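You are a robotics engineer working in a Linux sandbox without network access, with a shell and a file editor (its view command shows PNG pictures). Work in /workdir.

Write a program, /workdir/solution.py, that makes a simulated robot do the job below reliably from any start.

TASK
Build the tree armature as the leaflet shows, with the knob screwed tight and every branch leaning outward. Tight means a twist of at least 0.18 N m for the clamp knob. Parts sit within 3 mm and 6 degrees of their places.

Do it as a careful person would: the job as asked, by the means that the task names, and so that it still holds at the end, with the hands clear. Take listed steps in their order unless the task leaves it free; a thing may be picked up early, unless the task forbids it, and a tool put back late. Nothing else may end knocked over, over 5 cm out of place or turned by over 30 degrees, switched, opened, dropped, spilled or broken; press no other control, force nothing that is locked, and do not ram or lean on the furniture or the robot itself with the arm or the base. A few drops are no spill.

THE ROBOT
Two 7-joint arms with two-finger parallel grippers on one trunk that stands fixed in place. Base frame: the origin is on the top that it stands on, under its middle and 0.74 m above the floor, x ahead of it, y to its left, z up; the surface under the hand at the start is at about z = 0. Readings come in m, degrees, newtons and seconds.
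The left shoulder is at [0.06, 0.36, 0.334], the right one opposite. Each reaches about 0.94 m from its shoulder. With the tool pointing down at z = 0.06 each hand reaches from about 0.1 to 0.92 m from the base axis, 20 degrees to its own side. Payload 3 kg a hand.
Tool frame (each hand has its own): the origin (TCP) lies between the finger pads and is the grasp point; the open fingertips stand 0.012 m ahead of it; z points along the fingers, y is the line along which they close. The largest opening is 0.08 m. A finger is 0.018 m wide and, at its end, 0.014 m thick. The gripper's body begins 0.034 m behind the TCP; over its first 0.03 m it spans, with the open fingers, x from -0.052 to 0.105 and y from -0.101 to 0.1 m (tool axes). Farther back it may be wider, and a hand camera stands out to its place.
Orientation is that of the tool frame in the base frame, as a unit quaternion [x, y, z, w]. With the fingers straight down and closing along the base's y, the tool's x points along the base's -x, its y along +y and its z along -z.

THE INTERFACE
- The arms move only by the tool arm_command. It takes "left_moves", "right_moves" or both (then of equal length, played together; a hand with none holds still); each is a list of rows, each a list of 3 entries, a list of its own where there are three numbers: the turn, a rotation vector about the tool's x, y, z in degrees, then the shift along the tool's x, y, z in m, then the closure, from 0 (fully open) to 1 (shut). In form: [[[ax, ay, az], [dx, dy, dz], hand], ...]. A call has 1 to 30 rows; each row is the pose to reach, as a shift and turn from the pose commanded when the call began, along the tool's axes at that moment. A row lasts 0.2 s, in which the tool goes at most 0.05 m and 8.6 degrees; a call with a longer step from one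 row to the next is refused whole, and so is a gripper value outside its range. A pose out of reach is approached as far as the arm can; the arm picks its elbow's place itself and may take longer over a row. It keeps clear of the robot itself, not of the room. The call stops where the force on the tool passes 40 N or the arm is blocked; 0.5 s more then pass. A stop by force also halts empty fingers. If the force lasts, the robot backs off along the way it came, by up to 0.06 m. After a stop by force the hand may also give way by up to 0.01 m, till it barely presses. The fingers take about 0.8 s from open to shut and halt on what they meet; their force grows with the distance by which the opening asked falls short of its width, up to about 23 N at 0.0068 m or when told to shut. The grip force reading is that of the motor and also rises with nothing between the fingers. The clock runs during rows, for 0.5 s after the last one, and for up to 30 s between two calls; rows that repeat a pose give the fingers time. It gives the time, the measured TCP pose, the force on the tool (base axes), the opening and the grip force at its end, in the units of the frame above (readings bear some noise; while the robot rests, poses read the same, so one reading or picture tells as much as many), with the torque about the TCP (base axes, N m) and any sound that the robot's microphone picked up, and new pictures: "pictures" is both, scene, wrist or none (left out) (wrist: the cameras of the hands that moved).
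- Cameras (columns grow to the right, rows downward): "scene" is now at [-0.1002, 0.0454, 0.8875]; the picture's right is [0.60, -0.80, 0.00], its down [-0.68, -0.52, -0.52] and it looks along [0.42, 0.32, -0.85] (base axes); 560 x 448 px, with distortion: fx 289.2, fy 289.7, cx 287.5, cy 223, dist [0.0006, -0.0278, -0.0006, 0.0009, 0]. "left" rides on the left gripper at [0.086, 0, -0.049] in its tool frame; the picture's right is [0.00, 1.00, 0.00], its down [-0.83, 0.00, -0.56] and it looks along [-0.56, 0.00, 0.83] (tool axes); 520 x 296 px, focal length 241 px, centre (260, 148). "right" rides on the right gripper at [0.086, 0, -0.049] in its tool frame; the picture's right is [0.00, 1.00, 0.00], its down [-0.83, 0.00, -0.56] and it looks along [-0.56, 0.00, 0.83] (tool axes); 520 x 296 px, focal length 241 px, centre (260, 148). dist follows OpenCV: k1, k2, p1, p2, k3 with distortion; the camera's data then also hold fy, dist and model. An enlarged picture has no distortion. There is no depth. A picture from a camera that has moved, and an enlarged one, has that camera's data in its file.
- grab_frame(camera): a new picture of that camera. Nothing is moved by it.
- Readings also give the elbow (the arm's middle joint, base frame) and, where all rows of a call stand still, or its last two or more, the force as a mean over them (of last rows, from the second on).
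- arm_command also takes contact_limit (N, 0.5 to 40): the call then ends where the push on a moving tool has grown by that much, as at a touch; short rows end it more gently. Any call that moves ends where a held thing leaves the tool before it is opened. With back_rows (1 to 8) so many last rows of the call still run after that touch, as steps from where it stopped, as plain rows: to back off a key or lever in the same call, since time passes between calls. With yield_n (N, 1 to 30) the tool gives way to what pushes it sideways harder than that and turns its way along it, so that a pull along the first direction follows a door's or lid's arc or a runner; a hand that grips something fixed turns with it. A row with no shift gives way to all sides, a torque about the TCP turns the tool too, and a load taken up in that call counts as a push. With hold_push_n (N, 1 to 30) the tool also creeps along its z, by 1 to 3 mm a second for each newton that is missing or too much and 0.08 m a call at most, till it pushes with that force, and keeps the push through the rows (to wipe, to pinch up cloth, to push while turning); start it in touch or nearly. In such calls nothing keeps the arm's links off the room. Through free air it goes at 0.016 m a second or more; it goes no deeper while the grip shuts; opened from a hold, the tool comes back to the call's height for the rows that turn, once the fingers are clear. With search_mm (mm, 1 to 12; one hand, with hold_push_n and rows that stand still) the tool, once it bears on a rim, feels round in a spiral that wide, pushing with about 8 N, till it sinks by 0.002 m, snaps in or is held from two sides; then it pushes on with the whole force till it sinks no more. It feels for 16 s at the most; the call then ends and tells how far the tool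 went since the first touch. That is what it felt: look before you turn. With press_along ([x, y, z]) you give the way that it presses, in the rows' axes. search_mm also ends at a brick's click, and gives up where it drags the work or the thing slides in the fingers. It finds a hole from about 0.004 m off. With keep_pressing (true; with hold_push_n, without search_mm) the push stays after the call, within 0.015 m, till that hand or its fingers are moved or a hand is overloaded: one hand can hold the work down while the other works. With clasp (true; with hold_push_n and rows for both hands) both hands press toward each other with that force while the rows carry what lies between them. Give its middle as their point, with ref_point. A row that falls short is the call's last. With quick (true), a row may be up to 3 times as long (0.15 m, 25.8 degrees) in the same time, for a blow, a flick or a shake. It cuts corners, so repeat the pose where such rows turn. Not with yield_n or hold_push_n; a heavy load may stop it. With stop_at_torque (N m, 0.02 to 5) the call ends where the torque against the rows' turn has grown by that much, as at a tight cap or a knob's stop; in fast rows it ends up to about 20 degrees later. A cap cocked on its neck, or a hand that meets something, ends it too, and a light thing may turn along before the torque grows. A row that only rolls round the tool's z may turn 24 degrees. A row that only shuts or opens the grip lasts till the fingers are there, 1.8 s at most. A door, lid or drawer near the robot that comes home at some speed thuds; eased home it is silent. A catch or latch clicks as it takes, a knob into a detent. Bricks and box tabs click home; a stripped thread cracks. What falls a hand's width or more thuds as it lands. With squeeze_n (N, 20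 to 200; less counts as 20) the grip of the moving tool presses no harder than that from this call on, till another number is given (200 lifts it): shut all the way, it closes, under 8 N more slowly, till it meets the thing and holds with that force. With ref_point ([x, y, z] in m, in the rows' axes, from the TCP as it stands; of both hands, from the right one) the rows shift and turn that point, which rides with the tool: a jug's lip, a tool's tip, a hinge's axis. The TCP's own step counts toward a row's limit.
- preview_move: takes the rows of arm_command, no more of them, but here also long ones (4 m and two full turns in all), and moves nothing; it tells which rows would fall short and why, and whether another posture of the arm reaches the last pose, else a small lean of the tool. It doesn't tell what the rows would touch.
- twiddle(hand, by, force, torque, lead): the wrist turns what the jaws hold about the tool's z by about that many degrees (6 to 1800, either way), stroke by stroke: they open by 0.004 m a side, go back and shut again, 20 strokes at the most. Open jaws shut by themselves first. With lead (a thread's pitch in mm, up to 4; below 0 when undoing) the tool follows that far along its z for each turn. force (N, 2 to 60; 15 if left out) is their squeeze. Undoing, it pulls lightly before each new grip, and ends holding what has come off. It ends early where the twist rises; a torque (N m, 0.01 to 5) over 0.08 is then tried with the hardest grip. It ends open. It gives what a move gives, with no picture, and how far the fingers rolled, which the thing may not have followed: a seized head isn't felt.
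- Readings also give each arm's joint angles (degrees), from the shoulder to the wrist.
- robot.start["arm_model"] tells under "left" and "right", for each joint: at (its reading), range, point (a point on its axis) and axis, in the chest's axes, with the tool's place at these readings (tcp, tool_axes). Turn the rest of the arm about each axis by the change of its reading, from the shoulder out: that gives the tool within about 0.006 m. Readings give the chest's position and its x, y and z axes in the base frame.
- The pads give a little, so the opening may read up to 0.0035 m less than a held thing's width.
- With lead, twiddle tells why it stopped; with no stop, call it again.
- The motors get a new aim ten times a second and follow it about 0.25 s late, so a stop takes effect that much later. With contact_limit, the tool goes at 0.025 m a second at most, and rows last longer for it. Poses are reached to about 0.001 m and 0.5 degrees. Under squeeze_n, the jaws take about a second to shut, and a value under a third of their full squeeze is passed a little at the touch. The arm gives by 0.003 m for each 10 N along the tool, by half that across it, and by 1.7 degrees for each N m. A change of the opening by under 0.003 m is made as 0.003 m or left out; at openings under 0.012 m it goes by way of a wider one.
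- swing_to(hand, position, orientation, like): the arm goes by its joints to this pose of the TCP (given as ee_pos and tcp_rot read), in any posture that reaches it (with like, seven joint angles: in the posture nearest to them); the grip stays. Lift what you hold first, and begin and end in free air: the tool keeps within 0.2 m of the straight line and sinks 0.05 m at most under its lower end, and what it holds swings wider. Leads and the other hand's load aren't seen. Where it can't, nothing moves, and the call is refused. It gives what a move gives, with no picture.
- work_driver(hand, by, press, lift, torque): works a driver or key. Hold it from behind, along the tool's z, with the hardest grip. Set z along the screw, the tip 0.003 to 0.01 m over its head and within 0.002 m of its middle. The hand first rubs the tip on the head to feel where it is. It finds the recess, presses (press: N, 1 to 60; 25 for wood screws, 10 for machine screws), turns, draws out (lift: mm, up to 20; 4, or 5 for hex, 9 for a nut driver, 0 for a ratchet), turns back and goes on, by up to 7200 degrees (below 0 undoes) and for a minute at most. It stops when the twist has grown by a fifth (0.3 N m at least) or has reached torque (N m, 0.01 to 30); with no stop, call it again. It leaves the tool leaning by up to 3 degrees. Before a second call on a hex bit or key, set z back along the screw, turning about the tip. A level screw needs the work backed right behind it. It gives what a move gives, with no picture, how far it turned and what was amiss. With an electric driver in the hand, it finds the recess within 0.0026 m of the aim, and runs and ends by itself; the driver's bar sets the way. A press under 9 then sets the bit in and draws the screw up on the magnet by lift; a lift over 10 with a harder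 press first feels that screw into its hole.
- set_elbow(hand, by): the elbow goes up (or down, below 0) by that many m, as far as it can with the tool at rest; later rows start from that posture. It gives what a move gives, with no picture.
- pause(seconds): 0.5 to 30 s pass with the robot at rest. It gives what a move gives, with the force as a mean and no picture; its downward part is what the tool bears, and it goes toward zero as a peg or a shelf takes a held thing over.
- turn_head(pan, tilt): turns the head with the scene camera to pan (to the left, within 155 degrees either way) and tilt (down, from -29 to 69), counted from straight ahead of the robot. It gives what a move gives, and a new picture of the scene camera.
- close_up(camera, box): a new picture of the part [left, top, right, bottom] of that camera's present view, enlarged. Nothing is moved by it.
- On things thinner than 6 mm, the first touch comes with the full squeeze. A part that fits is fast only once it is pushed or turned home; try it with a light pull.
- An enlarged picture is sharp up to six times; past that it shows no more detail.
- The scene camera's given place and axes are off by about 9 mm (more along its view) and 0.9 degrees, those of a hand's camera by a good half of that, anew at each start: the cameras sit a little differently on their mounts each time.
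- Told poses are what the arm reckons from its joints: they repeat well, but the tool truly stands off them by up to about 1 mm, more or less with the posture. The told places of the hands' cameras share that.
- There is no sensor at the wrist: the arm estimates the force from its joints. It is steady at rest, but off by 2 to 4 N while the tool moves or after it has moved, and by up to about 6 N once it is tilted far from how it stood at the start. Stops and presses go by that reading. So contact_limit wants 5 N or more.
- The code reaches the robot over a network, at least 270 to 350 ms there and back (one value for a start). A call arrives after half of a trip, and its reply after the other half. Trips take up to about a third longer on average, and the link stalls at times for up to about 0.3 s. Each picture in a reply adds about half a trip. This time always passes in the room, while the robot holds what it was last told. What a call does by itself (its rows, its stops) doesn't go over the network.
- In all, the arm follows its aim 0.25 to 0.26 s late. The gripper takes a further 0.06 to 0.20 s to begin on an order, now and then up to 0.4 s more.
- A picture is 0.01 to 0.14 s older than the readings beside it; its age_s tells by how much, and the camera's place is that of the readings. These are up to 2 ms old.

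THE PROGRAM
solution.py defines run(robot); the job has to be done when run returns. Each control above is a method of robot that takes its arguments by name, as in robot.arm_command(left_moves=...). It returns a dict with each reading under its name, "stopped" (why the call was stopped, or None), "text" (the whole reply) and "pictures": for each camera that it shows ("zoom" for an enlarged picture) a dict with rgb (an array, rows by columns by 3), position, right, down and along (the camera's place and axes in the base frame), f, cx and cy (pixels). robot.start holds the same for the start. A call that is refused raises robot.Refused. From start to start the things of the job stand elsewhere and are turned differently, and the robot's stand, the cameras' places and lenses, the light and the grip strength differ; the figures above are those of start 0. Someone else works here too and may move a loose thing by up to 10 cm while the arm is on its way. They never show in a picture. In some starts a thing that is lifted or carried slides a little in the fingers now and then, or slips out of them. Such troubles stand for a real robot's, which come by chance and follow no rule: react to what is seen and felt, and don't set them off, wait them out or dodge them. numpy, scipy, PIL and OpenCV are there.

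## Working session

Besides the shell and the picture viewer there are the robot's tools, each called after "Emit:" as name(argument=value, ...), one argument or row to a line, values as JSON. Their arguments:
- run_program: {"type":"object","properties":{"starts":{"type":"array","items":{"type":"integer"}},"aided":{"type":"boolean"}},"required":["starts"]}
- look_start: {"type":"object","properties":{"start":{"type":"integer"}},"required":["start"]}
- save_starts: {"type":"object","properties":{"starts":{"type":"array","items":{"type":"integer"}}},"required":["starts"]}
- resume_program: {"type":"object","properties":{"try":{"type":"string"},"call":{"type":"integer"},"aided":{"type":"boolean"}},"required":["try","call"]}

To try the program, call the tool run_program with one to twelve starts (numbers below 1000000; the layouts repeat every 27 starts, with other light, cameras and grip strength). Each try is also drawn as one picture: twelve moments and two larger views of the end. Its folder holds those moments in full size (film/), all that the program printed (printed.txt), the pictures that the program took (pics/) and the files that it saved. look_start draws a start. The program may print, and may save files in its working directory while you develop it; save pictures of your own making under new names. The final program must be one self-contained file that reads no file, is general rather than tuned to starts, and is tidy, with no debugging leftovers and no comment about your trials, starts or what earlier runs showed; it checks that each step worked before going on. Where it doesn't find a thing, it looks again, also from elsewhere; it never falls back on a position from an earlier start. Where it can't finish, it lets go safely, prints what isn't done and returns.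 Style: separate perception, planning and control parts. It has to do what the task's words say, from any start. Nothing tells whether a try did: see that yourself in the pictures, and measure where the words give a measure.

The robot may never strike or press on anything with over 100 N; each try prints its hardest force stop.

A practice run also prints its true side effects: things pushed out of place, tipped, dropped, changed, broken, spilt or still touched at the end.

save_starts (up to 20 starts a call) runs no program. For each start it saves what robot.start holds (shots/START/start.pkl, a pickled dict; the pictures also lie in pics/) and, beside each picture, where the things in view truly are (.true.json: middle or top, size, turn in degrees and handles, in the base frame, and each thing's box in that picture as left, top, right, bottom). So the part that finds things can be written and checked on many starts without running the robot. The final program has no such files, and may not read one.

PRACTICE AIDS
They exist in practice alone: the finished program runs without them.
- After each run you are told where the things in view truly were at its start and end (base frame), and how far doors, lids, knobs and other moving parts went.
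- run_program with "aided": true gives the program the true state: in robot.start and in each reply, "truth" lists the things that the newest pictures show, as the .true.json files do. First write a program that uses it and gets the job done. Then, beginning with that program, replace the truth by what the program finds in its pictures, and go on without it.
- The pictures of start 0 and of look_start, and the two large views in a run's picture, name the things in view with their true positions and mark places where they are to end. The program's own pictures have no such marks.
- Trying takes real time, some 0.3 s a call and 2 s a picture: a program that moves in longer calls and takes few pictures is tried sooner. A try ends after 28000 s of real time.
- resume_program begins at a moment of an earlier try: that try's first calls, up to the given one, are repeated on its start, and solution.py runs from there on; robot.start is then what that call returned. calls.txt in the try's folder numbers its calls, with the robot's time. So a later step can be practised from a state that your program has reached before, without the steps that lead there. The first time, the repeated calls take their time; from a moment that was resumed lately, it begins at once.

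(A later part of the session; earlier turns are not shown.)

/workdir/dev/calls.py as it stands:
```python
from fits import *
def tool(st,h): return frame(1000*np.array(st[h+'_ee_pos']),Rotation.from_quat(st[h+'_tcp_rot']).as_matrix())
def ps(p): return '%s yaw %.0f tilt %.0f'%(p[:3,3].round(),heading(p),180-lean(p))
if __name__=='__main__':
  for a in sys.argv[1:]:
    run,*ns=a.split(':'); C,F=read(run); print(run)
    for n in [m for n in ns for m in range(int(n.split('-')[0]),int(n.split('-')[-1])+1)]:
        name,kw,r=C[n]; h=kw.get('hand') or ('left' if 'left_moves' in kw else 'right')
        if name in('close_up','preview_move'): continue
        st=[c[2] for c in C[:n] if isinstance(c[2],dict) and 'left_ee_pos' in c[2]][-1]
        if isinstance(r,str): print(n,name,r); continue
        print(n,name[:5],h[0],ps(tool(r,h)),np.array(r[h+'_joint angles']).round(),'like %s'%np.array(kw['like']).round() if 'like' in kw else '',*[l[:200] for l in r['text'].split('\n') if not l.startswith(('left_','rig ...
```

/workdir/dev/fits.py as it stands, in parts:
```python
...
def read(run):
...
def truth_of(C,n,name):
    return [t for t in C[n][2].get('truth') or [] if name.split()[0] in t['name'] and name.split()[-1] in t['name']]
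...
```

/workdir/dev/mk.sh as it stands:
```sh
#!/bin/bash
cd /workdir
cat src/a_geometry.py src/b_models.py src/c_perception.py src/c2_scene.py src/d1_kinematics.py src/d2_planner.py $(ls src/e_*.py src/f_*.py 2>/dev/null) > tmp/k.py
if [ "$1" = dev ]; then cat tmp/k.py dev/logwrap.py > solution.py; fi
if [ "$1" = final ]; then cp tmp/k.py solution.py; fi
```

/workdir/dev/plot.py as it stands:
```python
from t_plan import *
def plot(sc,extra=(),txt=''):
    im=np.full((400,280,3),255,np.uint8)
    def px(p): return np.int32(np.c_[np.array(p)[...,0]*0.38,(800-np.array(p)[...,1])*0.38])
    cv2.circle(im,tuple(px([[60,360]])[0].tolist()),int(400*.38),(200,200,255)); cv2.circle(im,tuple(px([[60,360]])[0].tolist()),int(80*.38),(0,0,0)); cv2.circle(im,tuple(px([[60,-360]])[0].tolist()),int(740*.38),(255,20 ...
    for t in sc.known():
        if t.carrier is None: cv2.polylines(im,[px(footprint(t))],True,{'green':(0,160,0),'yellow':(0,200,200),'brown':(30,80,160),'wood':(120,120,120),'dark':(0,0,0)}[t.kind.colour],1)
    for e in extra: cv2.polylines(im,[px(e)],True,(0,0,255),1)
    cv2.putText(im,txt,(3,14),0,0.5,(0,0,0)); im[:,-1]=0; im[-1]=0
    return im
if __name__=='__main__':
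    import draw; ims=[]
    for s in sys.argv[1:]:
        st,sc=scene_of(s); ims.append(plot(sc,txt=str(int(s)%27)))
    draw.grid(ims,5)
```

```bash
cd /workdir/dev; sleep 10; cat /tmp/m1.txt | tail -5 | cut -c1-400; (timeout 500 python t_mock.py 31 32 33 > /tmp/m1.txt 2>&1 &) ; timeout 500 python t_mock.py 36 38 39 > /tmp/m2.txt 2>&1; sleep 25; cat /tmp/m1.txt /tmp/m2.txt; cat t_lie.py; ls ../tmp | grep "^rec" | head -80 | tr '\n' ' '
```

```text
0 [371.9 128.8]  fou:l15/0.1>0.1 boa:l30/0.0 pos:l15/0.1>0.1 lar:r15/1.0>0.2 med:r30/1.0>0.3 sma:r15/1.8>0.2 fou:l0/0.3>0.1 spa:l42/0.3>0.4 two:r0/1.6>0.0 kno:l15/0.1>0.0 kno:l0/0.0 lon:l18b/2.3>0.1 lon:l3b/2.8>1.8 lon:l18b/2.1>0.1 lon:l3b/0.0>1.4 sho:l3b/2.0>1.2 sho:l18b/0.6>0.1 43s swivel 21
1 [410.8 255. ]  boa:r0/0.4 pos:l0/0.0>0.1 lar:l30/0.4>0.6 med:r30/0.6>0.7 sma:r0/0.1>0.1 fou:r0/0.0>0.1 spa:l42/0.4>0.2 two:l0/0.1>0.0 kno:l52/5.8>0.0 kno:r0/0.0 lon:l3b/3.3>0.0 lon:l18b/2.0>0.2 lon:l3b/2.8>0.0 lon:l12b/0.6>1.1 sho:l3b/2.0>0.3 sho:l18b/0.0>0.1 41s swivel 21
4 [373.4 125. ]  fou:l15/0.3>0.2 boa:r0/0.0 pos:l15/0.0>0.1 lar:r30/0.2>0.1 med:r15/0.9>0.2 sma:r15/4.2>0.2 fou:l15/0.2>0.3 spa:l15/0.3>0.3 two:r0/0.2>0.0 kno:l52/0.6>0.0 kno:l0/0.0 lon:l18b/2.1>0.1 lon:l12b/1.1>2.9 lon:l18b/2.0>0.1 lon:l3b/0.0>0.7 sho:l3b/2.0>2.5 sho:l3b/0.2>1.4 69s swivel 20
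5 [403.9 253. ]  sma:r0/0.1>0.2 fou:l15/0.1>0.1 boa:l15/0.6 pos:l0/0.2>0.2 lar:r0/0.1>0.1 med:l15/0.2>0.2 sma:l0/0.0>0.3 fou:l0/0.3>0.3 spa:l30/2.2>0.2 two:r0/0.3>0.0 kno:l15/0.2>0.0 kno:l0/0.0 lon:l18b/2.1>0.1 lon:l12b/1.0>2.5 lon:l18b/2.2>0.1 lon:l12b/0.4>1.2 sho:l3b/1.9>1.0 sho:l18b/0.2>0.1 51s swivel 35
6 [395.2 157. ]  fou:r0/0.0>0.0 boa:r0/0.1 pos:l15/0.1>0.2 lar:r30/0.5>0.2 med:l0/0.4>0.1 sma:r15/0.2>0.2 fou:r0/0.0>0.1 spa:l30/0.4>0.8 two:l0/0.2>0.0 kno:l15/0.4>0.0 kno:l0/0.0 lon:l18b/2.0>0.2 lon:l18b/2.1>0.4 lon:l3b/2.6>0.0 lon:l12b/0.5>0.5 sho:l3b/2.0>0.2 sho:l18b/0.1>0.1 51s swivel 29
 File "/workdir/dev/t_mock.py", line 21, in <module>
    t0=time.time(); st,sc=scene_of(s); st['pictures']=pickle.load(open('/workdir/shots/3/start.pkl','rb'))['pictures']
                          ~~~~~~~~^^^
  File "/workdir/dev/t_plan.py", line 20, in scene_of
    L=load(f'012_start{s}'); cams,V=views_of(L); sc.calibrate(V)
  File "/workdir/dev/logs.py", line 3, in load
    if not run.startswith('/'): run=sorted(glob.glob(f'/workdir/runs/{run}*'))[0] if not glob.glob(f'/workdir/runs/{run}') else f'/workdir/runs/{run}'
                                    ~~~~~~~~~~~~~~~~~~~~~~~~~~~~~~~~~~~~~~~~~~^^^
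IndexError: list index out of range
9 [422.8 253.7]  boa:r0/0.1 pos:l0/0.3>0.0 lar:l30/0.2>0.5 med:r30/0.7>0.6 sma:r0/0.3>0.1 fou:r0/0.1>0.1 spa:l30/0.5>0.6 two:r0/0.1>0.0 kno:l52/1.3>0.0 kno:r0/0.0 lon:l18b/2.7>0.2 lon:l18b/2.0>0.4 lon:l3b/2.6>0.0 lon:l12b/0.6>0.7 sho:l3b/2.0>0.2 sho:l18b/0.8>0.1 59s swivel 29
11 [373.6 144.3]  fou:l15/0.0>0.1 boa:r0/0.1 pos:l15/0.1>0.1 lar:r30/0.6>0.1 med:r15/0.1>0.1 sma:r15/0.2>0.2 fou:l15/0.1>0.3 spa:l42/0.6>0.7 two:l0/0.3>0.0 kno:l30/0.2>0.2 kno:l0/0.0 lon:l18b/2.0>0.1 lon:l12b/1.1>3.1 lon:l18b/2.0>0.3 lon:l3b/0.7>1.5 sho:l3b/2.0>1.7 sho:l18b/0.2>0.1 57s swivel 43
12 [350.6 111.1]  sma:l30/0.3>0.1 fou:l15/0.1>0.1 boa:l30/0.1 pos:l15/0.0>0.1 lar:r15/0.5>0.2 med:r30/1.0>0.1 sma:l0/0.4>0.1 fou:l15/0.1>0.3 spa:l30/0.8>0.3 two:r0/0.9>0.2 kno:l15/0.1>0.0 kno:l0/0.0 lon:l18b/2.7>0.3 lon:l3b/2.6>1.4 lon:l18b/2.0>0.3 lon:l12b/0.4>0.6 sho:l3b/1.9>0.7 sho:l18b/0.1>0.1 67s swivel 34
from recset import *
import k,time,pickle
class Lk:
    def __init__(s,st): s.reading=st
def case(n):
    sc,part,V,close,c,T=load(n); run=n.rsplit('_',1)[0]
    st=pickle.load(open(f'/workdir/runs/{run}/log.pkl','rb'))[2]
    st['pictures']=pickle.load(open('/workdir/shots/3/start.pkl','rb'))['pictures']
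    hands=[Hand(Lk(st),h) for h in ('left','right')]
    res=pickle.load(open(f'/workdir/tmp/rec/{n}.pkl','rb'))[0]['result']
    if res is None: sc.recover(V[:5],part,0.4)
    else: part.pose=res; part.likely=[res]
    if part.pose is None: return None
    part.pose=part.kind.settled(part.pose) if part.kind.settled(part.pose) is not None else part.pose
    for b in sc.branches:
        if b is not part and b.pose is not None:
            hub=sc.lower_hub if b in sc.long_branches else sc.upper_hub
            if b.pose[2,3]>80: b.hand_to(hub)
            elif lean(b.pose)<8: b.hand_to(sc.holder)
    pl=Planner(sc,hands); pl.fence_in()
    for s in [*trunk_steps(sc),*branch_steps(sc.long_branches,sc.lower_hub,43),*branch_steps(sc.short_branches,sc.upper_hub,26)]:
        if s.part is part: return sc,part,pl,s,c
def tell(pl,r,s):
    if not r: return None
    seat,ro=pl.placing(r.hand,r.grip,s)
    return '%s tilt %.0f z %.0f cost %.1f+%.1f+%.1f to %.0f (tilt %.0f)'%(r.hand.side[0],180-lean(r.goal),r.grip.pose[2,3],r.grip.cost,r.cost,ro.cost,heading(s.pose(seat,0)),180-lean(ro.goal))
if __name__=='__main__':
  for n in sys.argv[1:]:
    x=case(n)
    if x is None: print(n,'not found'); continue
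    sc,part,pl,s,c=x; t0=time.time(); r=pl.picking(part,pl.carrying(s)); out='direct %s'%tell(pl,r,s)
    if r is None:
        x=pl.relaying(part,pl.carrying(s)); out='relay %s'%(x and x.seats[0][:2,3])
        if not x and part in sc.branches: x=pl.shelving(part); out='shelve %s'%(x and tell(pl,pl.picking(part,pl.carrying(x)),x))
        if not x: x=pl.freeing(part); out='free %s'%(x and tell(pl,pl.picking(part,pl.carrying(x),rough=True),x))
        if not x: x=pl.clearing(part); out='clear %s'%(x and x.part.name)
    print(n[9:],part.name[:5],part.middle.round(),'err %.0f'%np.linalg.norm(part.middle-c),'up %.1f'%part.pose[2,1],out,'%.0fs'%(time.time()-t0),flush=True)
rec 
```

```bash
cd /workdir/dev; cat > slips.py <<'E'
from calls import *
import re
for run in sorted(glob.glob('/workdir/runs/019_*')+glob.glob('/workdir/runs/02*_start*')):
    if not os.path.exists(run+'/trace.txt'): continue
    L=open(run+'/trace.txt').read().split('\n'); C=None
    for i,l in enumerate(L):
        m=re.match(r'(\d+) \d+s TROUBLE \w+ the (.*) has slipped out of the (\w+)',l)
        if m and not any('INJECTED' in x for x in L[max(0,i-5):i]):
            if C is None: C,F=read(os.path.basename(run))
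            n=int(m[1]); nm=m[2]; T=None
            for j in range(n,min(n+25,len(C))):
                if isinstance(C[j][2],dict):
                    t=[t for t in truth_of(C,j,nm) if 'branch' not in nm or t['tilt']>4]
                    if t: T=t[0]
            print(os.path.basename(run)[:3],os.path.basename(run)[9:],n,nm,C[n][0][:5],'z %.0f'%(1000*C[n][2][m[3]+'_ee_pos'][2]),T and (T['tilt'],round(1000*T['centre'][2])))
E
python slips.py 2>&1 | awk '{printf "%s | ", $0; if(NR%2==0) print ""}'
```

```text
019 1 103 post arm_c z 210 (0, 82) | 019 1 726 long branch arm_c z 133 (127, 19) | 
019 36 986 short branch arm_c z 140 (88, 16) | 019 4 244 four-way hub arm_c z 241 (0, 10) | 
020 57 326 long branch arm_c z 168 (151, 33) | 020 60 359 long branch arm_c z 170 (5, 147) | 
020 62 340 long branch arm_c z 171 None | 021 85 82 four-way hub arm_c z 34 (0, 10) | 
021 85 392 long branch swing z 392 (90, 5) | 021 85 423 long branch arm_c z 228 (90, 5) | 
022 81 357 long branch arm_c z 94 (71, 16) | 022 82 182 large ring arm_c z 100 (0, 8) | 
022 82 361 two-way hub swing z 334 (0, 10) | 022 83 443 long branch arm_c z 168 (6, 147) | 
022 83 681 short branch arm_c z 141 None | 022 83 762 short branch arm_c z 144 (88, 16) | 
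022 85 654 long branch arm_c z 101 (6, 147) | 022 85 762 long branch arm_c z 93 (6, 147) | 
022 85 853 long branch arm_c z 231 (6, 147) | 022 87 697 large ring arm_c z 194 (180, 8) | 
022 90 384 post swing z 361 (93, 11) | 022 90 757 long branch arm_c z 322 (6, 147) | 
022 90 918 long branch arm_c z 170 (69, 15) | 022 91 811 long branch arm_c z 237 (6, 150) | 
023 112 191 four-way hub arm_c z 100 (0, 10) | 023 112 268 two-way hub arm_c z 98 (0, 10) | 
023 112 304 two-way hub arm_c z 324 (0, 10) | 023 118 420 short branch arm_c z 144 None | 
023 118 447 short branch arm_c z 143 None | 024 139 54 four-way hub arm_c z 326 (0, 10) | 
024 139 85 four-way hub arm_c z 69 (0, 10) | 024 139 394 spacer swing z 313 (90, 12) | 
024 141 83 four-way hub arm_c z 97 (0, 10) | 024 141 112 four-way hub swing z 323 (0, 10) | 
024 141 253 medium ring swing z 323 (0, 8) | 024 143 107 post swing z 433 (98, 31) | 
024 147 103 post swing z 431 (93, 11) | 024 147 225 post arm_c z 94 (93, 11) | 
024 147 562 long branch arm_c z 169 (6, 147) | 024 147 621 long branch arm_c z 168 (6, 147) | 
```

```bash
cd /workdir; sed -i "s/^_RANDOM = .*/_RANDOM = [(['long branch', 'short branch'], ['high', 'arrive']), (['post', 'knob', 'knob', 'medium ring', 'two-way hub', 'four-way hub', 'spacer'], ['high', 'arrive'])]/" dev/logwrap.py; dev/mk.sh dev; cp -r src tmp/src_025
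```

```text
(no output)
```

Emit:
run_program(
  starts=[162,163,164,165,166,167,168,169,171,173,174,175],
  aided=true,
)

```text
start 162: the program ran to its end; ended at 1707 s after 625 calls; force stops 0; side effects: none; picture: runs/025_start162/film.png
truly, at the start (base frame, m): armature board middle [0.313, 0.389, 0.023], turned -90.0 degrees; square post middle [0.364, 0.521, 0.082], turned -95.0 degrees; large cork ring middle [0.201, 0.196, 0.008], turned -107.0 degrees; medium cork ring middle [0.162, 0.081, 0.008], turned -74.0 degrees; small cork ring middle [0.184, 0.271, 0.008], turned -107.0 degrees; four-way hub middle [0.377, 0.213, 0.01], turned -87.0 degrees; two-way hub middle [0.496, 0.115, 0.01], turned -101.0 degrees; long branch middle [0.417, 0.753, 0.055], turned -5.0 degrees; long branch middle [0.413, 0.716, 0.055], turned -5.0 degrees; long branch middle [0.41, 0.678, 0.055], turned -5.0 degrees; long branch middle [0.406, 0.64, 0.055], turned -5.0 degrees; short branch middle [0.386, 0.604, 0.043], turned -5.0 degrees; short branch middle [0.382, 0.566, 0.043], turned -5.0 degrees; clamp knob middle [0.288, 0.635, 0.01], turned -171.0 degrees; armature leaflet middle [0.582, 0.438, 0.133], turned -94.0 degrees; branch holder middle [0.384, 0.636, 0.011], turned -95.0 degrees
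truly, at the end (base frame, m): armature board middle [0.371, 0.129, 0.023], turned -90.0 degrees; square post middle [0.371, 0.129, 0.102], turned -90.0 degrees; large cork ring middle [0.371, 0.129, 0.057], turned -1.0 degrees; medium cork ring middle [0.371, 0.129, 0.073], turned 0.0 degrees; four-way hub middle [0.371, 0.129, 0.107], turned -2.0 degrees; spacer middle [0.371, 0.129, 0.132], turned 178.0 degrees; two-way hub middle [0.371, 0.129, 0.157], turned -92.0 degrees; long branch middle [0.417, 0.753, 0.055], turned -5.0 degrees; long branch middle [0.413, 0.716, 0.055], turned -5.0 degrees; long branch middle [0.41, 0.678, 0.055], turned -5.0 degrees; long branch middle [0.406, 0.64, 0.055], turned -5.0 degrees; short branch middle [0.386, 0.604, 0.043], turned -5.0 degrees; short branch middle [0.382, 0.566, 0.043], turned -5.0 degrees; clamp knob middle [0.371, 0.129, 0.177], turned -72.0 degrees; tall log middle [0.41, -0.305, 0.06], turned 180.0 degrees; medium log middle [0.395, -0.225, 0.042], turned -140.0 degrees
Trying again: the four-way hub has slipped out of the left hand
Trying again: the fingers did not get round the two-way hub
Trying again: the knob has slipped out of the left hand
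Trying again: the knob is not tight
Trying again: the knob is not tight
Trying again: the knob is not tight
Trying again: the knob is not tight
Trying again: the knob is not tight
Trying again: the knob is not tight
Giving up: the knob is not tight
Not done: fit the long branch, fit the long branch, fit the long branch, fit the long branch, fit the short branch, fit the short branch, tighten the knob
clock 1706 wall 5936 calls 625

start 163: the program ran to its end; ended at 1176 s after 529 calls; force stops 0; side effects: none; picture: runs/025_start163/film.png
truly, at the start (base frame, m): armature board middle [0.281, 0.265, 0.023], turned -100.0 degrees; square post middle [0.448, 0.416, 0.082], turned -73.0 degrees; large cork ring middle [0.179, 0.075, 0.008], turned -107.0 degrees; medium cork ring middle [0.175, -0.077, 0.008], turned -82.0 degrees; small cork ring middle [0.29, 0.092, 0.008], turned -84.0 degrees; four-way hub middle [0.427, 0.092, 0.01], turned -89.0 degrees; two-way hub middle [0.376, -0.057, 0.01], turned -115.0 degrees; long branch middle [0.408, 0.651, 0.055], turned 17.0 degrees; long branch middle [0.419, 0.615, 0.055], turned 17.0 degrees; long branch middle [0.431, 0.578, 0.055], turned 17.0 degrees; long branch middle [0.442, 0.542, 0.055], turned 17.0 degrees; short branch middle [0.437, 0.501, 0.043], turned 17.0 degrees; short branch middle [0.448, 0.464, 0.043], turned 17.0 degrees; branch holder middle [0.422, 0.53, 0.011], turned -73.0 degrees; armature leaflet middle [0.624, 0.27, 0.133], turned -90.0 degrees
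truly, at the end (base frame, m): armature board middle [0.41, 0.255, 0.023], turned -100.0 degrees; square post middle [0.41, 0.255, 0.102], turned -100.0 degrees; large cork ring middle [0.41, 0.255, 0.057], turned -101.0 degrees; medium cork ring middle [0.41, 0.255, 0.073], turned 169.0 degrees; small cork ring middle [0.41, 0.255, 0.089], turned 78.0 degrees; four-way hub middle [0.41, 0.255, 0.107], turned -101.0 degrees; spacer middle [0.41, 0.255, 0.132], turned -102.0 degrees; two-way hub middle [0.41, 0.255, 0.157], turned -101.0 degrees; long branch middle [0.483, 0.241, 0.15], turned -11.0 degrees; long branch middle [0.424, 0.328, 0.15], turned 79.0 degrees; long branch middle [0.396, 0.183, 0.15], turned -101.0 degrees; long branch middle [0.338, 0.269, 0.15], turned 169.0 degrees; short branch middle [0.418, 0.294, 0.188], turned 79.0 degrees; short branch middle [0.403, 0.216, 0.188], turned -101.0 degrees; clamp knob middle [0.41, 0.255, 0.177], turned 128.0 degrees; tall log middle [0.41, -0.405, 0.06], turned 180.0 degrees
Trying again: the fingers did not get round the small ring
Trying again: the four-way hub has slipped out of the right hand
Trying again: the long branch has slipped out of the left hand
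The armature is built.
clock 1176 wall 3074 calls 529

start 164: the program ran to its end; ended at 805 s after 382 calls; force stops 0; side effects: none; picture: runs/025_start164/film.png
truly, at the start (base frame, m): armature board middle [0.306, 0.286, 0.023], turned -85.0 degrees; square post middle [0.452, 0.382, 0.082], turned -88.0 degrees; large cork ring middle [0.148, 0.093, 0.008], turned -85.0 degrees; medium cork ring middle [0.311, -0.074, 0.008], turned -92.0 degrees; small cork ring middle [0.222, 0.123, 0.008], turned -78.0 degrees; four-way hub middle [0.394, 0.095, 0.01], turned -93.0 degrees; spacer middle [0.277, 0.44, 0.015], turned -92.0 degrees; two-way hub middle [0.508, -0.028, 0.01], turned -90.0 degrees; long branch middle [0.476, 0.619, 0.055], turned 2.0 degrees; long branch middle [0.477, 0.581, 0.055], turned 2.0 degrees; long branch middle [0.478, 0.543, 0.055], turned 2.0 degrees; long branch middle [0.479, 0.505, 0.055], turned 2.0 degrees; short branch middle [0.464, 0.467, 0.043], turned 2.0 degrees; short branch middle [0.465, 0.429, 0.043], turned 2.0 degrees; armature leaflet middle [0.626, 0.274, 0.133], turned -90.0 degrees; branch holder middle [0.458, 0.499, 0.011], turned -88.0 degrees
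truly, at the end (base frame, m): armature board middle [0.403, 0.176, 0.023], turned -86.0 degrees; square post middle [0.403, 0.175, 0.102], turned -86.0 degrees; large cork ring middle [0.403, 0.175, 0.057], turned -86.0 degrees; medium cork ring middle [0.403, 0.176, 0.073], turned 4.0 degrees; small cork ring middle [0.403, 0.175, 0.089], turned 4.0 degrees; four-way hub middle [0.403, 0.175, 0.107], turned -176.0 degrees; spacer middle [0.403, 0.175, 0.132], turned -176.0 degrees; two-way hub middle [0.403, 0.175, 0.157], turned -86.0 degrees; long branch middle [0.476, 0.619, 0.055], turned 1.0 degrees; long branch middle [0.477, 0.581, 0.055], turned 1.0 degrees; long branch middle [0.478, 0.543, 0.055], turned 1.0 degrees; long branch middle [0.479, 0.505, 0.055], turned 1.0 degrees; short branch middle [0.463, 0.467, 0.043], turned 1.0 degrees; short branch middle [0.464, 0.429, 0.043], turned 1.0 degrees; clamp knob middle [0.514, 0.189, 0.015], turned -176.0 degrees; tall log middle [0.41, -0.405, 0.06], turned 180.0 degrees
Trying again: the knob has slipped out of the left hand
Trying again: the knob is out of reach
Trying again: the knob is out of reach
Trying again: the knob is out of reach
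Trying again: the knob is out of reach
Trying again: the knob is out of reach
Giving up: the knob is out of reach
Not done: fit the knob, fit the long branch, fit the long branch, fit the long branch, fit the long branch, fit the short branch, fit the short branch, tighten the knob
clock 805 wall 1787 calls 382

start 165: the program ran to its end; ended at 1335 s after 597 calls; force stops 0; side effects: none; picture: runs/025_start165/film.png
truly, at the start (base frame, m): armature board middle [0.304, 0.268, 0.023], turned -86.0 degrees; square post middle [0.393, 0.457, 0.082], turned -87.0 degrees; large cork ring middle [0.203, 0.069, 0.008], turned -97.0 degrees; medium cork ring middle [0.168, -0.02, 0.008], turned -77.0 degrees; small cork ring middle [0.276, 0.069, 0.008], turned -73.0 degrees; four-way hub middle [0.378, 0.077, 0.01], turned -94.0 degrees; spacer middle [0.327, 0.393, 0.015], turned -96.0 degrees; two-way hub middle [0.503, 0.005, 0.01], turned -81.0 degrees; long branch middle [0.411, 0.694, 0.055], turned 3.0 degrees; long branch middle [0.413, 0.657, 0.055], turned 3.0 degrees; long branch middle [0.415, 0.619, 0.055], turned 3.0 degrees; long branch middle [0.417, 0.581, 0.055], turned 3.0 degrees; short branch middle [0.402, 0.542, 0.043], turned 3.0 degrees; short branch middle [0.404, 0.504, 0.043], turned 3.0 degrees; clamp knob middle [0.292, 0.5, 0.01], turned -146.0 degrees; armature leaflet middle [0.594, 0.291, 0.133], turned -82.0 degrees
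truly, at the end (base frame, m): armature board middle [0.401, 0.168, 0.023], turned -86.0 degrees; square post middle [0.401, 0.168, 0.102], turned -85.0 degrees; large cork ring middle [0.401, 0.168, 0.057], turned -86.0 degrees; medium cork ring middle [0.401, 0.168, 0.073], turned -86.0 degrees; small cork ring middle [0.401, 0.168, 0.089], turned -86.0 degrees; four-way hub middle [0.401, 0.168, 0.107], turned 94.0 degrees; spacer middle [0.401, 0.168, 0.132], turned -176.0 degrees; two-way hub middle [0.401, 0.168, 0.157], turned -86.0 degrees; long branch middle [0.475, 0.173, 0.15], turned 4.0 degrees; long branch middle [0.396, 0.241, 0.15], turned 94.0 degrees; long branch middle [0.407, 0.094, 0.15], turned -86.0 degrees; long branch middle [0.328, 0.162, 0.15], turned -176.0 degrees; short branch middle [0.398, 0.207, 0.188], turned 94.0 degrees; short branch middle [0.404, 0.128, 0.188], turned -86.0 degrees; clamp knob middle [0.401, 0.168, 0.177], turned 163.0 degrees; tall log middle [0.41, -0.405, 0.06], turned 180.0 degrees
Trying again: the four-way hub has slipped out of the left hand
Trying again: the short branch has slipped out of the left hand
Trying again: the fingers did not get round the short branch
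The armature is built.
clock 1335 wall 3399 calls 597

start 166: the program ran to its end; ended at 1209 s after 543 calls; force stops 0; side effects: none; picture: runs/025_start166/film.png
truly, at the start (base frame, m): armature board middle [0.364, 0.255, 0.023], turned -81.0 degrees; square post middle [0.393, 0.455, 0.082], turned -101.0 degrees; large cork ring middle [0.184, 0.103, 0.008], turned -103.0 degrees; medium cork ring middle [0.213, -0.056, 0.008], turned -112.0 degrees; small cork ring middle [0.143, 0.231, 0.008], turned -119.0 degrees; four-way hub middle [0.402, 0.084, 0.01], turned -95.0 degrees; spacer middle [0.37, 0.389, 0.015], turned -53.0 degrees; two-way hub middle [0.492, -0.047, 0.01], turned -101.0 degrees; long branch middle [0.468, 0.681, 0.055], turned -11.0 degrees; long branch middle [0.461, 0.644, 0.055], turned -11.0 degrees; long branch middle [0.454, 0.607, 0.055], turned -11.0 degrees; long branch middle [0.446, 0.569, 0.055], turned -11.0 degrees; short branch middle [0.423, 0.535, 0.043], turned -11.0 degrees; short branch middle [0.415, 0.498, 0.043], turned -11.0 degrees; armature leaflet middle [0.607, 0.239, 0.133], turned -92.0 degrees; branch holder middle [0.424, 0.568, 0.011], turned -101.0 degrees
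truly, at the end (base frame, m): armature board middle [0.374, 0.127, 0.023], turned -82.0 degrees; square post middle [0.374, 0.127, 0.102], turned -82.0 degrees; large cork ring middle [0.374, 0.127, 0.057], turned -83.0 degrees; medium cork ring middle [0.374, 0.127, 0.073], turned -83.0 degrees; small cork ring middle [0.374, 0.127, 0.089], turned -83.0 degrees; four-way hub middle [0.374, 0.127, 0.107], turned 96.0 degrees; spacer middle [0.374, 0.127, 0.132], turned -173.0 degrees; two-way hub middle [0.374, 0.127, 0.157], turned -82.0 degrees; long branch middle [0.448, 0.135, 0.15], turned 6.0 degrees; long branch middle [0.366, 0.2, 0.15], turned 96.0 degrees; long branch middle [0.382, 0.054, 0.15], turned -84.0 degrees; long branch middle [0.301, 0.119, 0.15], turned -174.0 degrees; short branch middle [0.369, 0.167, 0.188], turned 98.0 degrees; short branch middle [0.38, 0.087, 0.188], turned -82.0 degrees; clamp knob middle [0.374, 0.127, 0.177], turned 91.0 degrees; tall log middle [0.41, -0.405, 0.06], turned 180.0 degrees
Trying again: the grip missed the medium ring
Trying again: the knob has slipped out of the left hand
Trying again: the short branch has slipped out of the left hand
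The armature is built.
clock 1209 wall 3238 calls 543

start 167: the program ran to its end; ended at 1206 s after 558 calls; force stops 0; side effects: none; picture: runs/025_start167/film.png
truly, at the start (base frame, m): armature board middle [0.355, 0.363, 0.023], turned -81.0 degrees; square post middle [0.378, 0.528, 0.082], turned -102.0 degrees; large cork ring middle [0.293, 0.146, 0.008], turned -81.0 degrees; medium cork ring middle [0.236, 0.058, 0.008], turned -125.0 degrees; small cork ring middle [0.302, 0.223, 0.008], turned -107.0 degrees; four-way hub middle [0.398, 0.192, 0.01], turned -94.0 degrees; spacer middle [0.217, 0.53, 0.015], turned -90.0 degrees; two-way hub middle [0.371, 0.057, 0.01], turned -90.0 degrees; long branch middle [0.456, 0.753, 0.055], turned -12.0 degrees; long branch middle [0.448, 0.716, 0.055], turned -12.0 degrees; long branch middle [0.44, 0.678, 0.055], turned -12.0 degrees; long branch middle [0.433, 0.641, 0.055], turned -12.0 degrees; short branch middle [0.408, 0.607, 0.043], turned -12.0 degrees; short branch middle [0.401, 0.57, 0.043], turned -12.0 degrees; clamp knob middle [0.306, 0.61, 0.01], turned 155.0 degrees; short log middle [0.38, -0.145, 0.025], turned -100.0 degrees
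truly, at the end (base frame, m): armature board middle [0.402, 0.293, 0.023], turned -83.0 degrees; square post middle [0.402, 0.293, 0.102], turned -83.0 degrees; large cork ring middle [0.402, 0.293, 0.057], turned 96.0 degrees; medium cork ring middle [0.402, 0.293, 0.073], turned -84.0 degrees; small cork ring middle [0.402, 0.293, 0.089], turned 95.0 degrees; four-way hub middle [0.402, 0.293, 0.107], turned 95.0 degrees; spacer middle [0.402, 0.293, 0.132], turned -173.0 degrees; two-way hub middle [0.402, 0.293, 0.157], turned -83.0 degrees; long branch middle [0.476, 0.3, 0.15], turned 5.0 degrees; long branch middle [0.396, 0.366, 0.15], turned 95.0 degrees; long branch middle [0.409, 0.219, 0.15], turned -85.0 degrees; long branch middle [0.329, 0.287, 0.15], turned -175.0 degrees; short branch middle [0.397, 0.333, 0.188], turned 97.0 degrees; short branch middle [0.408, 0.254, 0.188], turned -83.0 degrees; clamp knob middle [0.402, 0.293, 0.177], turned 138.0 degrees; tall log middle [0.41, -0.305, 0.06], turned 180.0 degrees
Trying again: the grip missed the four-way hub
Trying again: the post has slipped out of the left hand
Trying again: the right hand did not get through: out of reach
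Trying again: the short branch has slipped out of the left hand
The armature is built.
clock 1206 wall 3075 calls 558

start 168: the program ran to its end; ended at 3136 s after 1106 calls; force stops 0; side effects: none; picture: runs/025_start168/film.png
truly, at the start (base frame, m): armature board middle [0.355, 0.277, 0.023], turned -102.0 degrees; square post middle [0.375, 0.455, 0.082], turned -109.0 degrees; large cork ring middle [0.178, 0.027, 0.008], turned -100.0 degrees; medium cork ring middle [0.276, -0.022, 0.008], turned -57.0 degrees; small cork ring middle [0.235, 0.096, 0.008], turned -93.0 degrees; four-way hub middle [0.438, 0.096, 0.01], turned -78.0 degrees; spacer middle [0.296, 0.44, 0.015], turned -102.0 degrees; two-way hub middle [0.401, -0.05, 0.01], turned -112.0 degrees; long branch middle [0.479, 0.669, 0.055], turned -19.0 degrees; long branch middle [0.467, 0.633, 0.055], turned -19.0 degrees; long branch middle [0.455, 0.597, 0.055], turned -19.0 degrees; long branch middle [0.443, 0.561, 0.055], turned -19.0 degrees; short branch middle [0.415, 0.53, 0.043], turned -19.0 degrees; short branch middle [0.403, 0.494, 0.043], turned -19.0 degrees; clamp knob middle [0.297, 0.543, 0.01], turned -149.0 degrees; armature leaflet middle [0.621, 0.323, 0.133], turned -90.0 degrees
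truly, at the end (base frame, m): armature board middle [0.393, 0.158, 0.023], turned -103.0 degrees; square post middle [0.393, 0.158, 0.102], turned -103.0 degrees; large cork ring middle [0.393, 0.158, 0.057], turned -104.0 degrees; medium cork ring middle [0.393, 0.158, 0.073], turned -14.0 degrees; small cork ring middle [0.393, 0.159, 0.089], turned -104.0 degrees; four-way hub middle [0.393, 0.158, 0.107], turned 166.0 degrees; spacer middle [0.393, 0.158, 0.132], turned -104.0 degrees; two-way hub middle [0.393, 0.158, 0.157], turned -104.0 degrees; long branch middle [0.465, 0.14, 0.15], turned -14.0 degrees; long branch middle [0.412, 0.23, 0.15], turned 76.0 degrees; long branch middle [0.375, 0.087, 0.15], turned -104.0 degrees; long branch middle [0.322, 0.177, 0.15], turned 166.0 degrees; short branch middle [0.392, 0.244, 0.016], turned -7.0 degrees; short branch middle [0.403, 0.197, 0.188], turned 76.0 degrees; clamp knob middle [0.393, 0.159, 0.177], turned 138.0 degrees; tall log middle [0.41, -0.405, 0.06], turned 180.0 degrees
Trying again: the knob has slipped out of the left hand
Trying again: the short branch has slipped out of the left hand
Trying again: the short branch is out of reach
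Trying again: the short branch is out of reach
Trying again: the short branch is out of reach
Trying again: the short branch is out of reach
Trying again: the short branch is out of reach
Leaving a branch for now: the short branch is out of reach
Trying again: the short branch is out of reach
Trying again: the short branch is out of reach
Trying again: the short branch is out of reach
Trying again: the short branch is out of reach
Trying again: the short branch is out of reach
Trying again: the short branch is out of reach
Leaving a branch for now: the short branch is out of reach
Trying again: the short branch is out of reach
Trying again: the short branch is out of reach
Trying again: the short branch is out of reach
Trying again: the short branch is out of reach
Trying again: the short branch is out of reach
Trying again: the short branch is out of reach
Leaving a branch for now: the short branch is out of reach
Trying again: the short branch is out of reach
Trying again: the short branch is out of reach
Trying again: the short branch is out of reach
Trying again: the short branch is out of reach
Trying again: the short branch is out of reach
Trying again: the short branch is out of reach
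Leaving a branch for now: the short branch is out of reach
Trying again: the short branch is out of reach
Trying again: the short branch is out of reach
Trying again: the short branch is out of reach
Trying again: the short branch is out of reach
Trying again: the short branch is out of reach
Trying again: the short branch is out of reach
Leaving a branch for now: the short branch is out of reach
Trying again: the short branch is out of reach
Trying again: the short branch is out of reach
Trying again: the short branch is out of reach
Trying again: the short branch is out of reach
Trying again: the short branch is out of reach
Trying again: the short branch is out of reach
Leaving a branch for now: the short branch is out of reach
Not done: fit the short branch
clock 3136 wall 7160 calls 1106

start 169: the program ran to its end; ended at 1185 s after 537 calls; force stops 0; side effects: none; picture: runs/025_start169/film.png
truly, at the start (base frame, m): armature board middle [0.293, 0.273, 0.023], turned -84.0 degrees; square post middle [0.457, 0.387, 0.082], turned -88.0 degrees; large cork ring middle [0.182, 0.051, 0.008], turned -114.0 degrees; medium cork ring middle [0.332, 0.026, 0.008], turned -86.0 degrees; small cork ring middle [0.23, 0.133, 0.008], turned -120.0 degrees; four-way hub middle [0.442, 0.096, 0.01], turned -79.0 degrees; spacer middle [0.268, 0.397, 0.015], turned -77.0 degrees; two-way hub middle [0.414, -0.062, 0.01], turned -103.0 degrees; long branch middle [0.48, 0.624, 0.055], turned 2.0 degrees; long branch middle [0.482, 0.586, 0.055], turned 2.0 degrees; long branch middle [0.483, 0.548, 0.055], turned 2.0 degrees; long branch middle [0.484, 0.51, 0.055], turned 2.0 degrees; short branch middle [0.468, 0.472, 0.043], turned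 2.0 degrees; short branch middle [0.469, 0.434, 0.043], turned 2.0 degrees; clamp knob middle [0.249, 0.485, 0.01], turned 167.0 degrees; armature leaflet middle [0.62, 0.272, 0.133], turned -89.0 degrees
truly, at the end (base frame, m): armature board middle [0.404, 0.195, 0.023], turned -85.0 degrees; square post middle [0.404, 0.195, 0.102], turned -85.0 degrees; large cork ring middle [0.404, 0.195, 0.057], turned -86.0 degrees; medium cork ring middle [0.404, 0.195, 0.073], turned -86.0 degrees; small cork ring middle [0.404, 0.195, 0.089], turned -86.0 degrees; four-way hub middle [0.404, 0.195, 0.107], turned -86.0 degrees; spacer middle [0.404, 0.195, 0.132], turned -85.0 degrees; two-way hub middle [0.403, 0.195, 0.157], turned -85.0 degrees; long branch middle [0.477, 0.201, 0.15], turned 4.0 degrees; long branch middle [0.399, 0.269, 0.15], turned 94.0 degrees; long branch middle [0.409, 0.122, 0.15], turned -86.0 degrees; long branch middle [0.33, 0.19, 0.15], turned -176.0 degrees; short branch middle [0.4, 0.235, 0.188], turned 95.0 degrees; short branch middle [0.407, 0.155, 0.188], turned -85.0 degrees; clamp knob middle [0.404, 0.195, 0.177], turned 94.0 degrees; tall log middle [0.41, -0.405, 0.06], turned 180.0 degrees
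Trying again: the fingers did not get round the large ring
Trying again: the two-way hub has slipped out of the left hand
Trying again: the two-way hub has slipped out of the left hand
Trying again: the long branch has slipped out of the left hand
The armature is built.
clock 1184 wall 3223 calls 537

start 171: the program ran to its end; ended at 3459 s after 1187 calls; force stops 0; side effects: none; picture: runs/025_start171/film.png
truly, at the start (base frame, m): armature board middle [0.353, 0.274, 0.023], turned -92.0 degrees; square post middle [0.408, 0.43, 0.082], turned -89.0 degrees; large cork ring middle [0.181, 0.117, 0.008], turned -118.0 degrees; medium cork ring middle [0.177, -0.069, 0.008], turned -98.0 degrees; small cork ring middle [0.276, 0.123, 0.008], turned -103.0 degrees; four-way hub middle [0.387, 0.09, 0.01], turned -109.0 degrees; spacer middle [0.337, 0.396, 0.015], turned -116.0 degrees; two-way hub middle [0.481, -0.052, 0.01], turned -116.0 degrees; long branch middle [0.436, 0.666, 0.055], turned 1.0 degrees; long branch middle [0.437, 0.628, 0.055], turned 1.0 degrees; long branch middle [0.437, 0.59, 0.055], turned 1.0 degrees; long branch middle [0.437, 0.552, 0.055], turned 1.0 degrees; short branch middle [0.421, 0.514, 0.043], turned 1.0 degrees; short branch middle [0.421, 0.476, 0.043], turned 1.0 degrees; armature leaflet middle [0.617, 0.248, 0.133], turned -90.0 degrees; branch holder middle [0.415, 0.546, 0.011], turned -89.0 degrees
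truly, at the end (base frame, m): armature board middle [0.412, 0.255, 0.023], turned -92.0 degrees; square post middle [0.415, 0.255, 0.102], turned 178.0 degrees; large cork ring middle [0.413, 0.255, 0.057], turned -92.0 degrees; medium cork ring middle [0.414, 0.255, 0.073], turned 178.0 degrees; small cork ring middle [0.414, 0.255, 0.089], turned 86.0 degrees; four-way hub middle [0.415, 0.255, 0.107], turned -93.0 degrees; spacer middle [0.416, 0.255, 0.132], turned 178.0 degrees; two-way hub middle [0.418, 0.255, 0.157], turned -92.0 degrees; long branch middle [0.51, 0.274, 0.019], turned -84.0 degrees; long branch middle [0.491, 0.252, 0.146], turned -3.0 degrees; long branch middle [0.421, 0.329, 0.15], turned 87.0 degrees; long branch middle [0.414, 0.181, 0.15], turned -93.0 degrees; short branch middle [0.42, 0.295, 0.188], turned 88.0 degrees; short branch middle [0.418, 0.215, 0.188], turned -92.0 degrees; clamp knob middle [0.418, 0.255, 0.177], turned 123.0 degrees; tall log middle [0.41, -0.405, 0.06], turned 180.0 degrees
Trying again: the four-way hub has slipped out of the right hand
Trying again: the long branch has slipped out of the left hand
Trying again: the long branch is out of reach
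Trying again: the long branch is out of reach
Trying again: the long branch is out of reach
Trying again: the long branch is out of reach
Trying again: the long branch is out of reach
Leaving a branch for now: the long branch is out of reach
Trying again: the long branch is out of reach
Trying again: the long branch is out of reach
Trying again: the long branch is out of reach
Trying again: the long branch is out of reach
Trying again: the long branch is out of reach
Trying again: the long branch is out of reach
Leaving a branch for now: the long branch is out of reach
Trying again: the long branch is out of reach
Trying again: the long branch is out of reach
Trying again: the long branch is out of reach
Trying again: the long branch is out of reach
Trying again: the long branch is out of reach
Trying again: the long branch is out of reach
Leaving a branch for now: the long branch is out of reach
Trying again: the long branch is out of reach
Trying again: the long branch is out of reach
Trying again: the long branch is out of reach
Trying again: the long branch is out of reach
Trying again: the long branch is out of reach
Trying again: the long branch is out of reach
Leaving a branch for now: the long branch is out of reach
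Trying again: the long branch is out of reach
Trying again: the long branch is out of reach
Trying again: the long branch is out of reach
Trying again: the long branch is out of reach
Trying again: the long branch is out of reach
Trying again: the long branch is out of reach
Leaving a branch for now: the long branch is out of reach
Trying again: the long branch is out of reach
Trying again: the long branch is out of reach
Trying again: the long branch is out of reach
Trying again: the long branch is out of reach
Trying again: the long branch is out of reach
Trying again: the long branch is out of reach
Leaving a branch for now: the long branch is out of reach
Not done: fit the long branch
clock 3459 wall 7914 calls 1187

start 173: the program ran to its end; ended at 1178 s after 546 calls; force stops 0; side effects: none; picture: runs/025_start173/film.png
truly, at the start (base frame, m): armature board middle [0.344, 0.265, 0.023], turned -83.0 degrees; square post middle [0.376, 0.457, 0.082], turned -107.0 degrees; large cork ring middle [0.176, 0.025, 0.008], turned -87.0 degrees; medium cork ring middle [0.266, 0.005, 0.008], turned -111.0 degrees; small cork ring middle [0.205, 0.208, 0.008], turned -60.0 degrees; four-way hub middle [0.386, 0.076, 0.01], turned -79.0 degrees; two-way hub middle [0.379, -0.077, 0.01], turned -87.0 degrees; long branch middle [0.475, 0.673, 0.055], turned -17.0 degrees; long branch middle [0.464, 0.637, 0.055], turned -17.0 degrees; long branch middle [0.453, 0.601, 0.055], turned -17.0 degrees; long branch middle [0.442, 0.564, 0.055], turned -17.0 degrees; short branch middle [0.414, 0.533, 0.043], turned -17.0 degrees; short branch middle [0.403, 0.497, 0.043], turned -17.0 degrees; armature leaflet middle [0.594, 0.152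, 0.133], turned -98.0 degrees; branch holder middle [0.419, 0.565, 0.011], turned -107.0 degrees; short log middle [0.38, -0.245, 0.025], turned -100.0 degrees
truly, at the end (base frame, m): armature board middle [0.373, 0.144, 0.023], turned -83.0 degrees; square post middle [0.373, 0.144, 0.102], turned -83.0 degrees; large cork ring middle [0.373, 0.144, 0.057], turned -84.0 degrees; medium cork ring middle [0.373, 0.145, 0.073], turned -83.0 degrees; small cork ring middle [0.373, 0.144, 0.089], turned 6.0 degrees; four-way hub middle [0.373, 0.144, 0.107], turned -84.0 degrees; spacer middle [0.373, 0.144, 0.132], turned -173.0 degrees; two-way hub middle [0.373, 0.144, 0.157], turned -84.0 degrees; long branch middle [0.3, 0.136, 0.15], turned -174.0 degrees; long branch middle [0.381, 0.071, 0.15], turned -84.0 degrees; long branch middle [0.365, 0.217, 0.15], turned 96.0 degrees; long branch middle [0.446, 0.152, 0.15], turned 6.0 degrees; short branch middle [0.377, 0.105, 0.188], turned -84.0 degrees; short branch middle [0.368, 0.184, 0.188], turned 96.0 degrees; clamp knob middle [0.373, 0.144, 0.177], turned 135.0 degrees; tall log middle [0.41, -0.405, 0.06], turned 180.0 degrees
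Trying again: the medium ring has slipped out of the right hand
Trying again: the long branch has slipped out of the left hand
The armature is built.
clock 1178 wall 3102 calls 546

start 174: the program ran to its end; ended at 1191 s after 537 calls; force stops 0; side effects: none; picture: runs/025_start174/film.png
truly, at the start (base frame, m): armature board middle [0.331, 0.371, 0.023], turned -101.0 degrees; square post middle [0.436, 0.522, 0.082], turned -76.0 degrees; large cork ring middle [0.178, 0.185, 0.008], turned -92.0 degrees; medium cork ring middle [0.168, 0.06, 0.008], turned -115.0 degrees; small cork ring middle [0.272, 0.204, 0.008], turned -77.0 degrees; four-way hub middle [0.386, 0.17, 0.01], turned -94.0 degrees; spacer middle [0.227, 0.529, 0.015], turned -102.0 degrees; two-way hub middle [0.47, 0.077, 0.01], turned -91.0 degrees; long branch middle [0.409, 0.759, 0.055], turned 14.0 degrees; long branch middle [0.418, 0.722, 0.055], turned 14.0 degrees; long branch middle [0.427, 0.685, 0.055], turned 14.0 degrees; long branch middle [0.436, 0.648, 0.055], turned 14.0 degrees; short branch middle [0.429, 0.607, 0.043], turned 14.0 degrees; short branch middle [0.438, 0.57, 0.043], turned 14.0 degrees; clamp knob middle [0.224, 0.624, 0.01], turned 158.0 degrees; short log middle [0.38, -0.145, 0.025], turned -100.0 degrees
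truly, at the end (base frame, m): armature board middle [0.35, 0.112, 0.023], turned -102.0 degrees; large cork ring middle [0.35, 0.112, 0.057], turned -12.0 degrees; medium cork ring middle [0.35, 0.112, 0.073], turned -103.0 degrees; small cork ring middle [0.35, 0.112, 0.089], turned -103.0 degrees; four-way hub middle [0.35, 0.112, 0.107], turned -103.0 degrees; spacer middle [0.35, 0.112, 0.132], turned 79.0 degrees; two-way hub middle [0.35, 0.112, 0.157], turned -101.0 degrees; long branch middle [0.423, 0.096, 0.15], turned -13.0 degrees; long branch middle [0.367, 0.184, 0.15], turned 77.0 degrees; long branch middle [0.334, 0.04, 0.15], turned -103.0 degrees; long branch middle [0.279, 0.129, 0.15], turned 167.0 degrees; short branch middle [0.358, 0.151, 0.188], turned 79.0 degrees; short branch middle [0.342, 0.073, 0.188], turned -101.0 degrees; clamp knob middle [0.35, 0.112, 0.177], turned 49.0 degrees; tall log middle [0.41, -0.305, 0.06], turned 180.0 degrees; medium log middle [0.395, -0.225, 0.042], turned -140.0 degrees
Trying again: the post has slipped out of the left hand
Trying again: the grip missed the large ring
Trying again: the long branch has slipped out of the left hand
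The armature is built.
clock 1191 wall 3239 calls 537

start 175: the program ran to its end; ended at 1246 s after 586 calls; force stops 0; side effects: none; picture: runs/025_start175/film.png
truly, at the start (base frame, m): armature board middle [0.352, 0.28, 0.023], turned -88.0 degrees; square post middle [0.396, 0.413, 0.082], turned -92.0 degrees; large cork ring middle [0.288, 0.044, 0.008], turned -85.0 degrees; medium cork ring middle [0.309, -0.051, 0.008], turned -102.0 degrees; small cork ring middle [0.281, 0.143, 0.008], turned -121.0 degrees; four-way hub middle [0.404, 0.079, 0.01], turned -79.0 degrees; spacer middle [0.256, 0.425, 0.015], turned -62.0 degrees; two-way hub middle [0.374, -0.047, 0.01], turned -102.0 degrees; long branch middle [0.433, 0.648, 0.055], turned -2.0 degrees; long branch middle [0.432, 0.61, 0.055], turned -2.0 degrees; long branch middle [0.431, 0.572, 0.055], turned -2.0 degrees; long branch middle [0.43, 0.534, 0.055], turned -2.0 degrees; short branch middle [0.412, 0.497, 0.043], turned -2.0 degrees; short branch middle [0.411, 0.459, 0.043], turned -2.0 degrees; armature leaflet middle [0.622, 0.2, 0.133], turned -91.0 degrees; branch holder middle [0.407, 0.529, 0.011], turned -92.0 degrees
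truly, at the end (base frame, m): armature board middle [0.42, 0.268, 0.023], turned -89.0 degrees; square post middle [0.42, 0.268, 0.102], turned -89.0 degrees; large cork ring middle [0.42, 0.268, 0.057], turned -90.0 degrees; medium cork ring middle [0.42, 0.268, 0.073], turned 180.0 degrees; small cork ring middle [0.42, 0.268, 0.089], turned -90.0 degrees; four-way hub middle [0.42, 0.268, 0.107], turned -90.0 degrees; spacer middle [0.42, 0.268, 0.132], turned -90.0 degrees; two-way hub middle [0.42, 0.268, 0.157], turned -90.0 degrees; long branch middle [0.42, 0.342, 0.15], turned 90.0 degrees; long branch middle [0.494, 0.267, 0.15], turned 0.0 degrees; long branch middle [0.42, 0.194, 0.15], turned -90.0 degrees; long branch middle [0.346, 0.268, 0.15], turned 180.0 degrees; short branch middle [0.42, 0.308, 0.188], turned 90.0 degrees; short branch middle [0.42, 0.228, 0.188], turned -90.0 degrees; clamp knob middle [0.42, 0.268, 0.177], turned 95.0 degrees; tall log middle [0.41, -0.405, 0.06], turned 180.0 degrees
Trying again: the grip missed the board
Trying again: the post has slipped out of the left hand
Trying again: the long branch has slipped out of the left hand
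The armature is built.
clock 1246 wall 3349 calls 586
```

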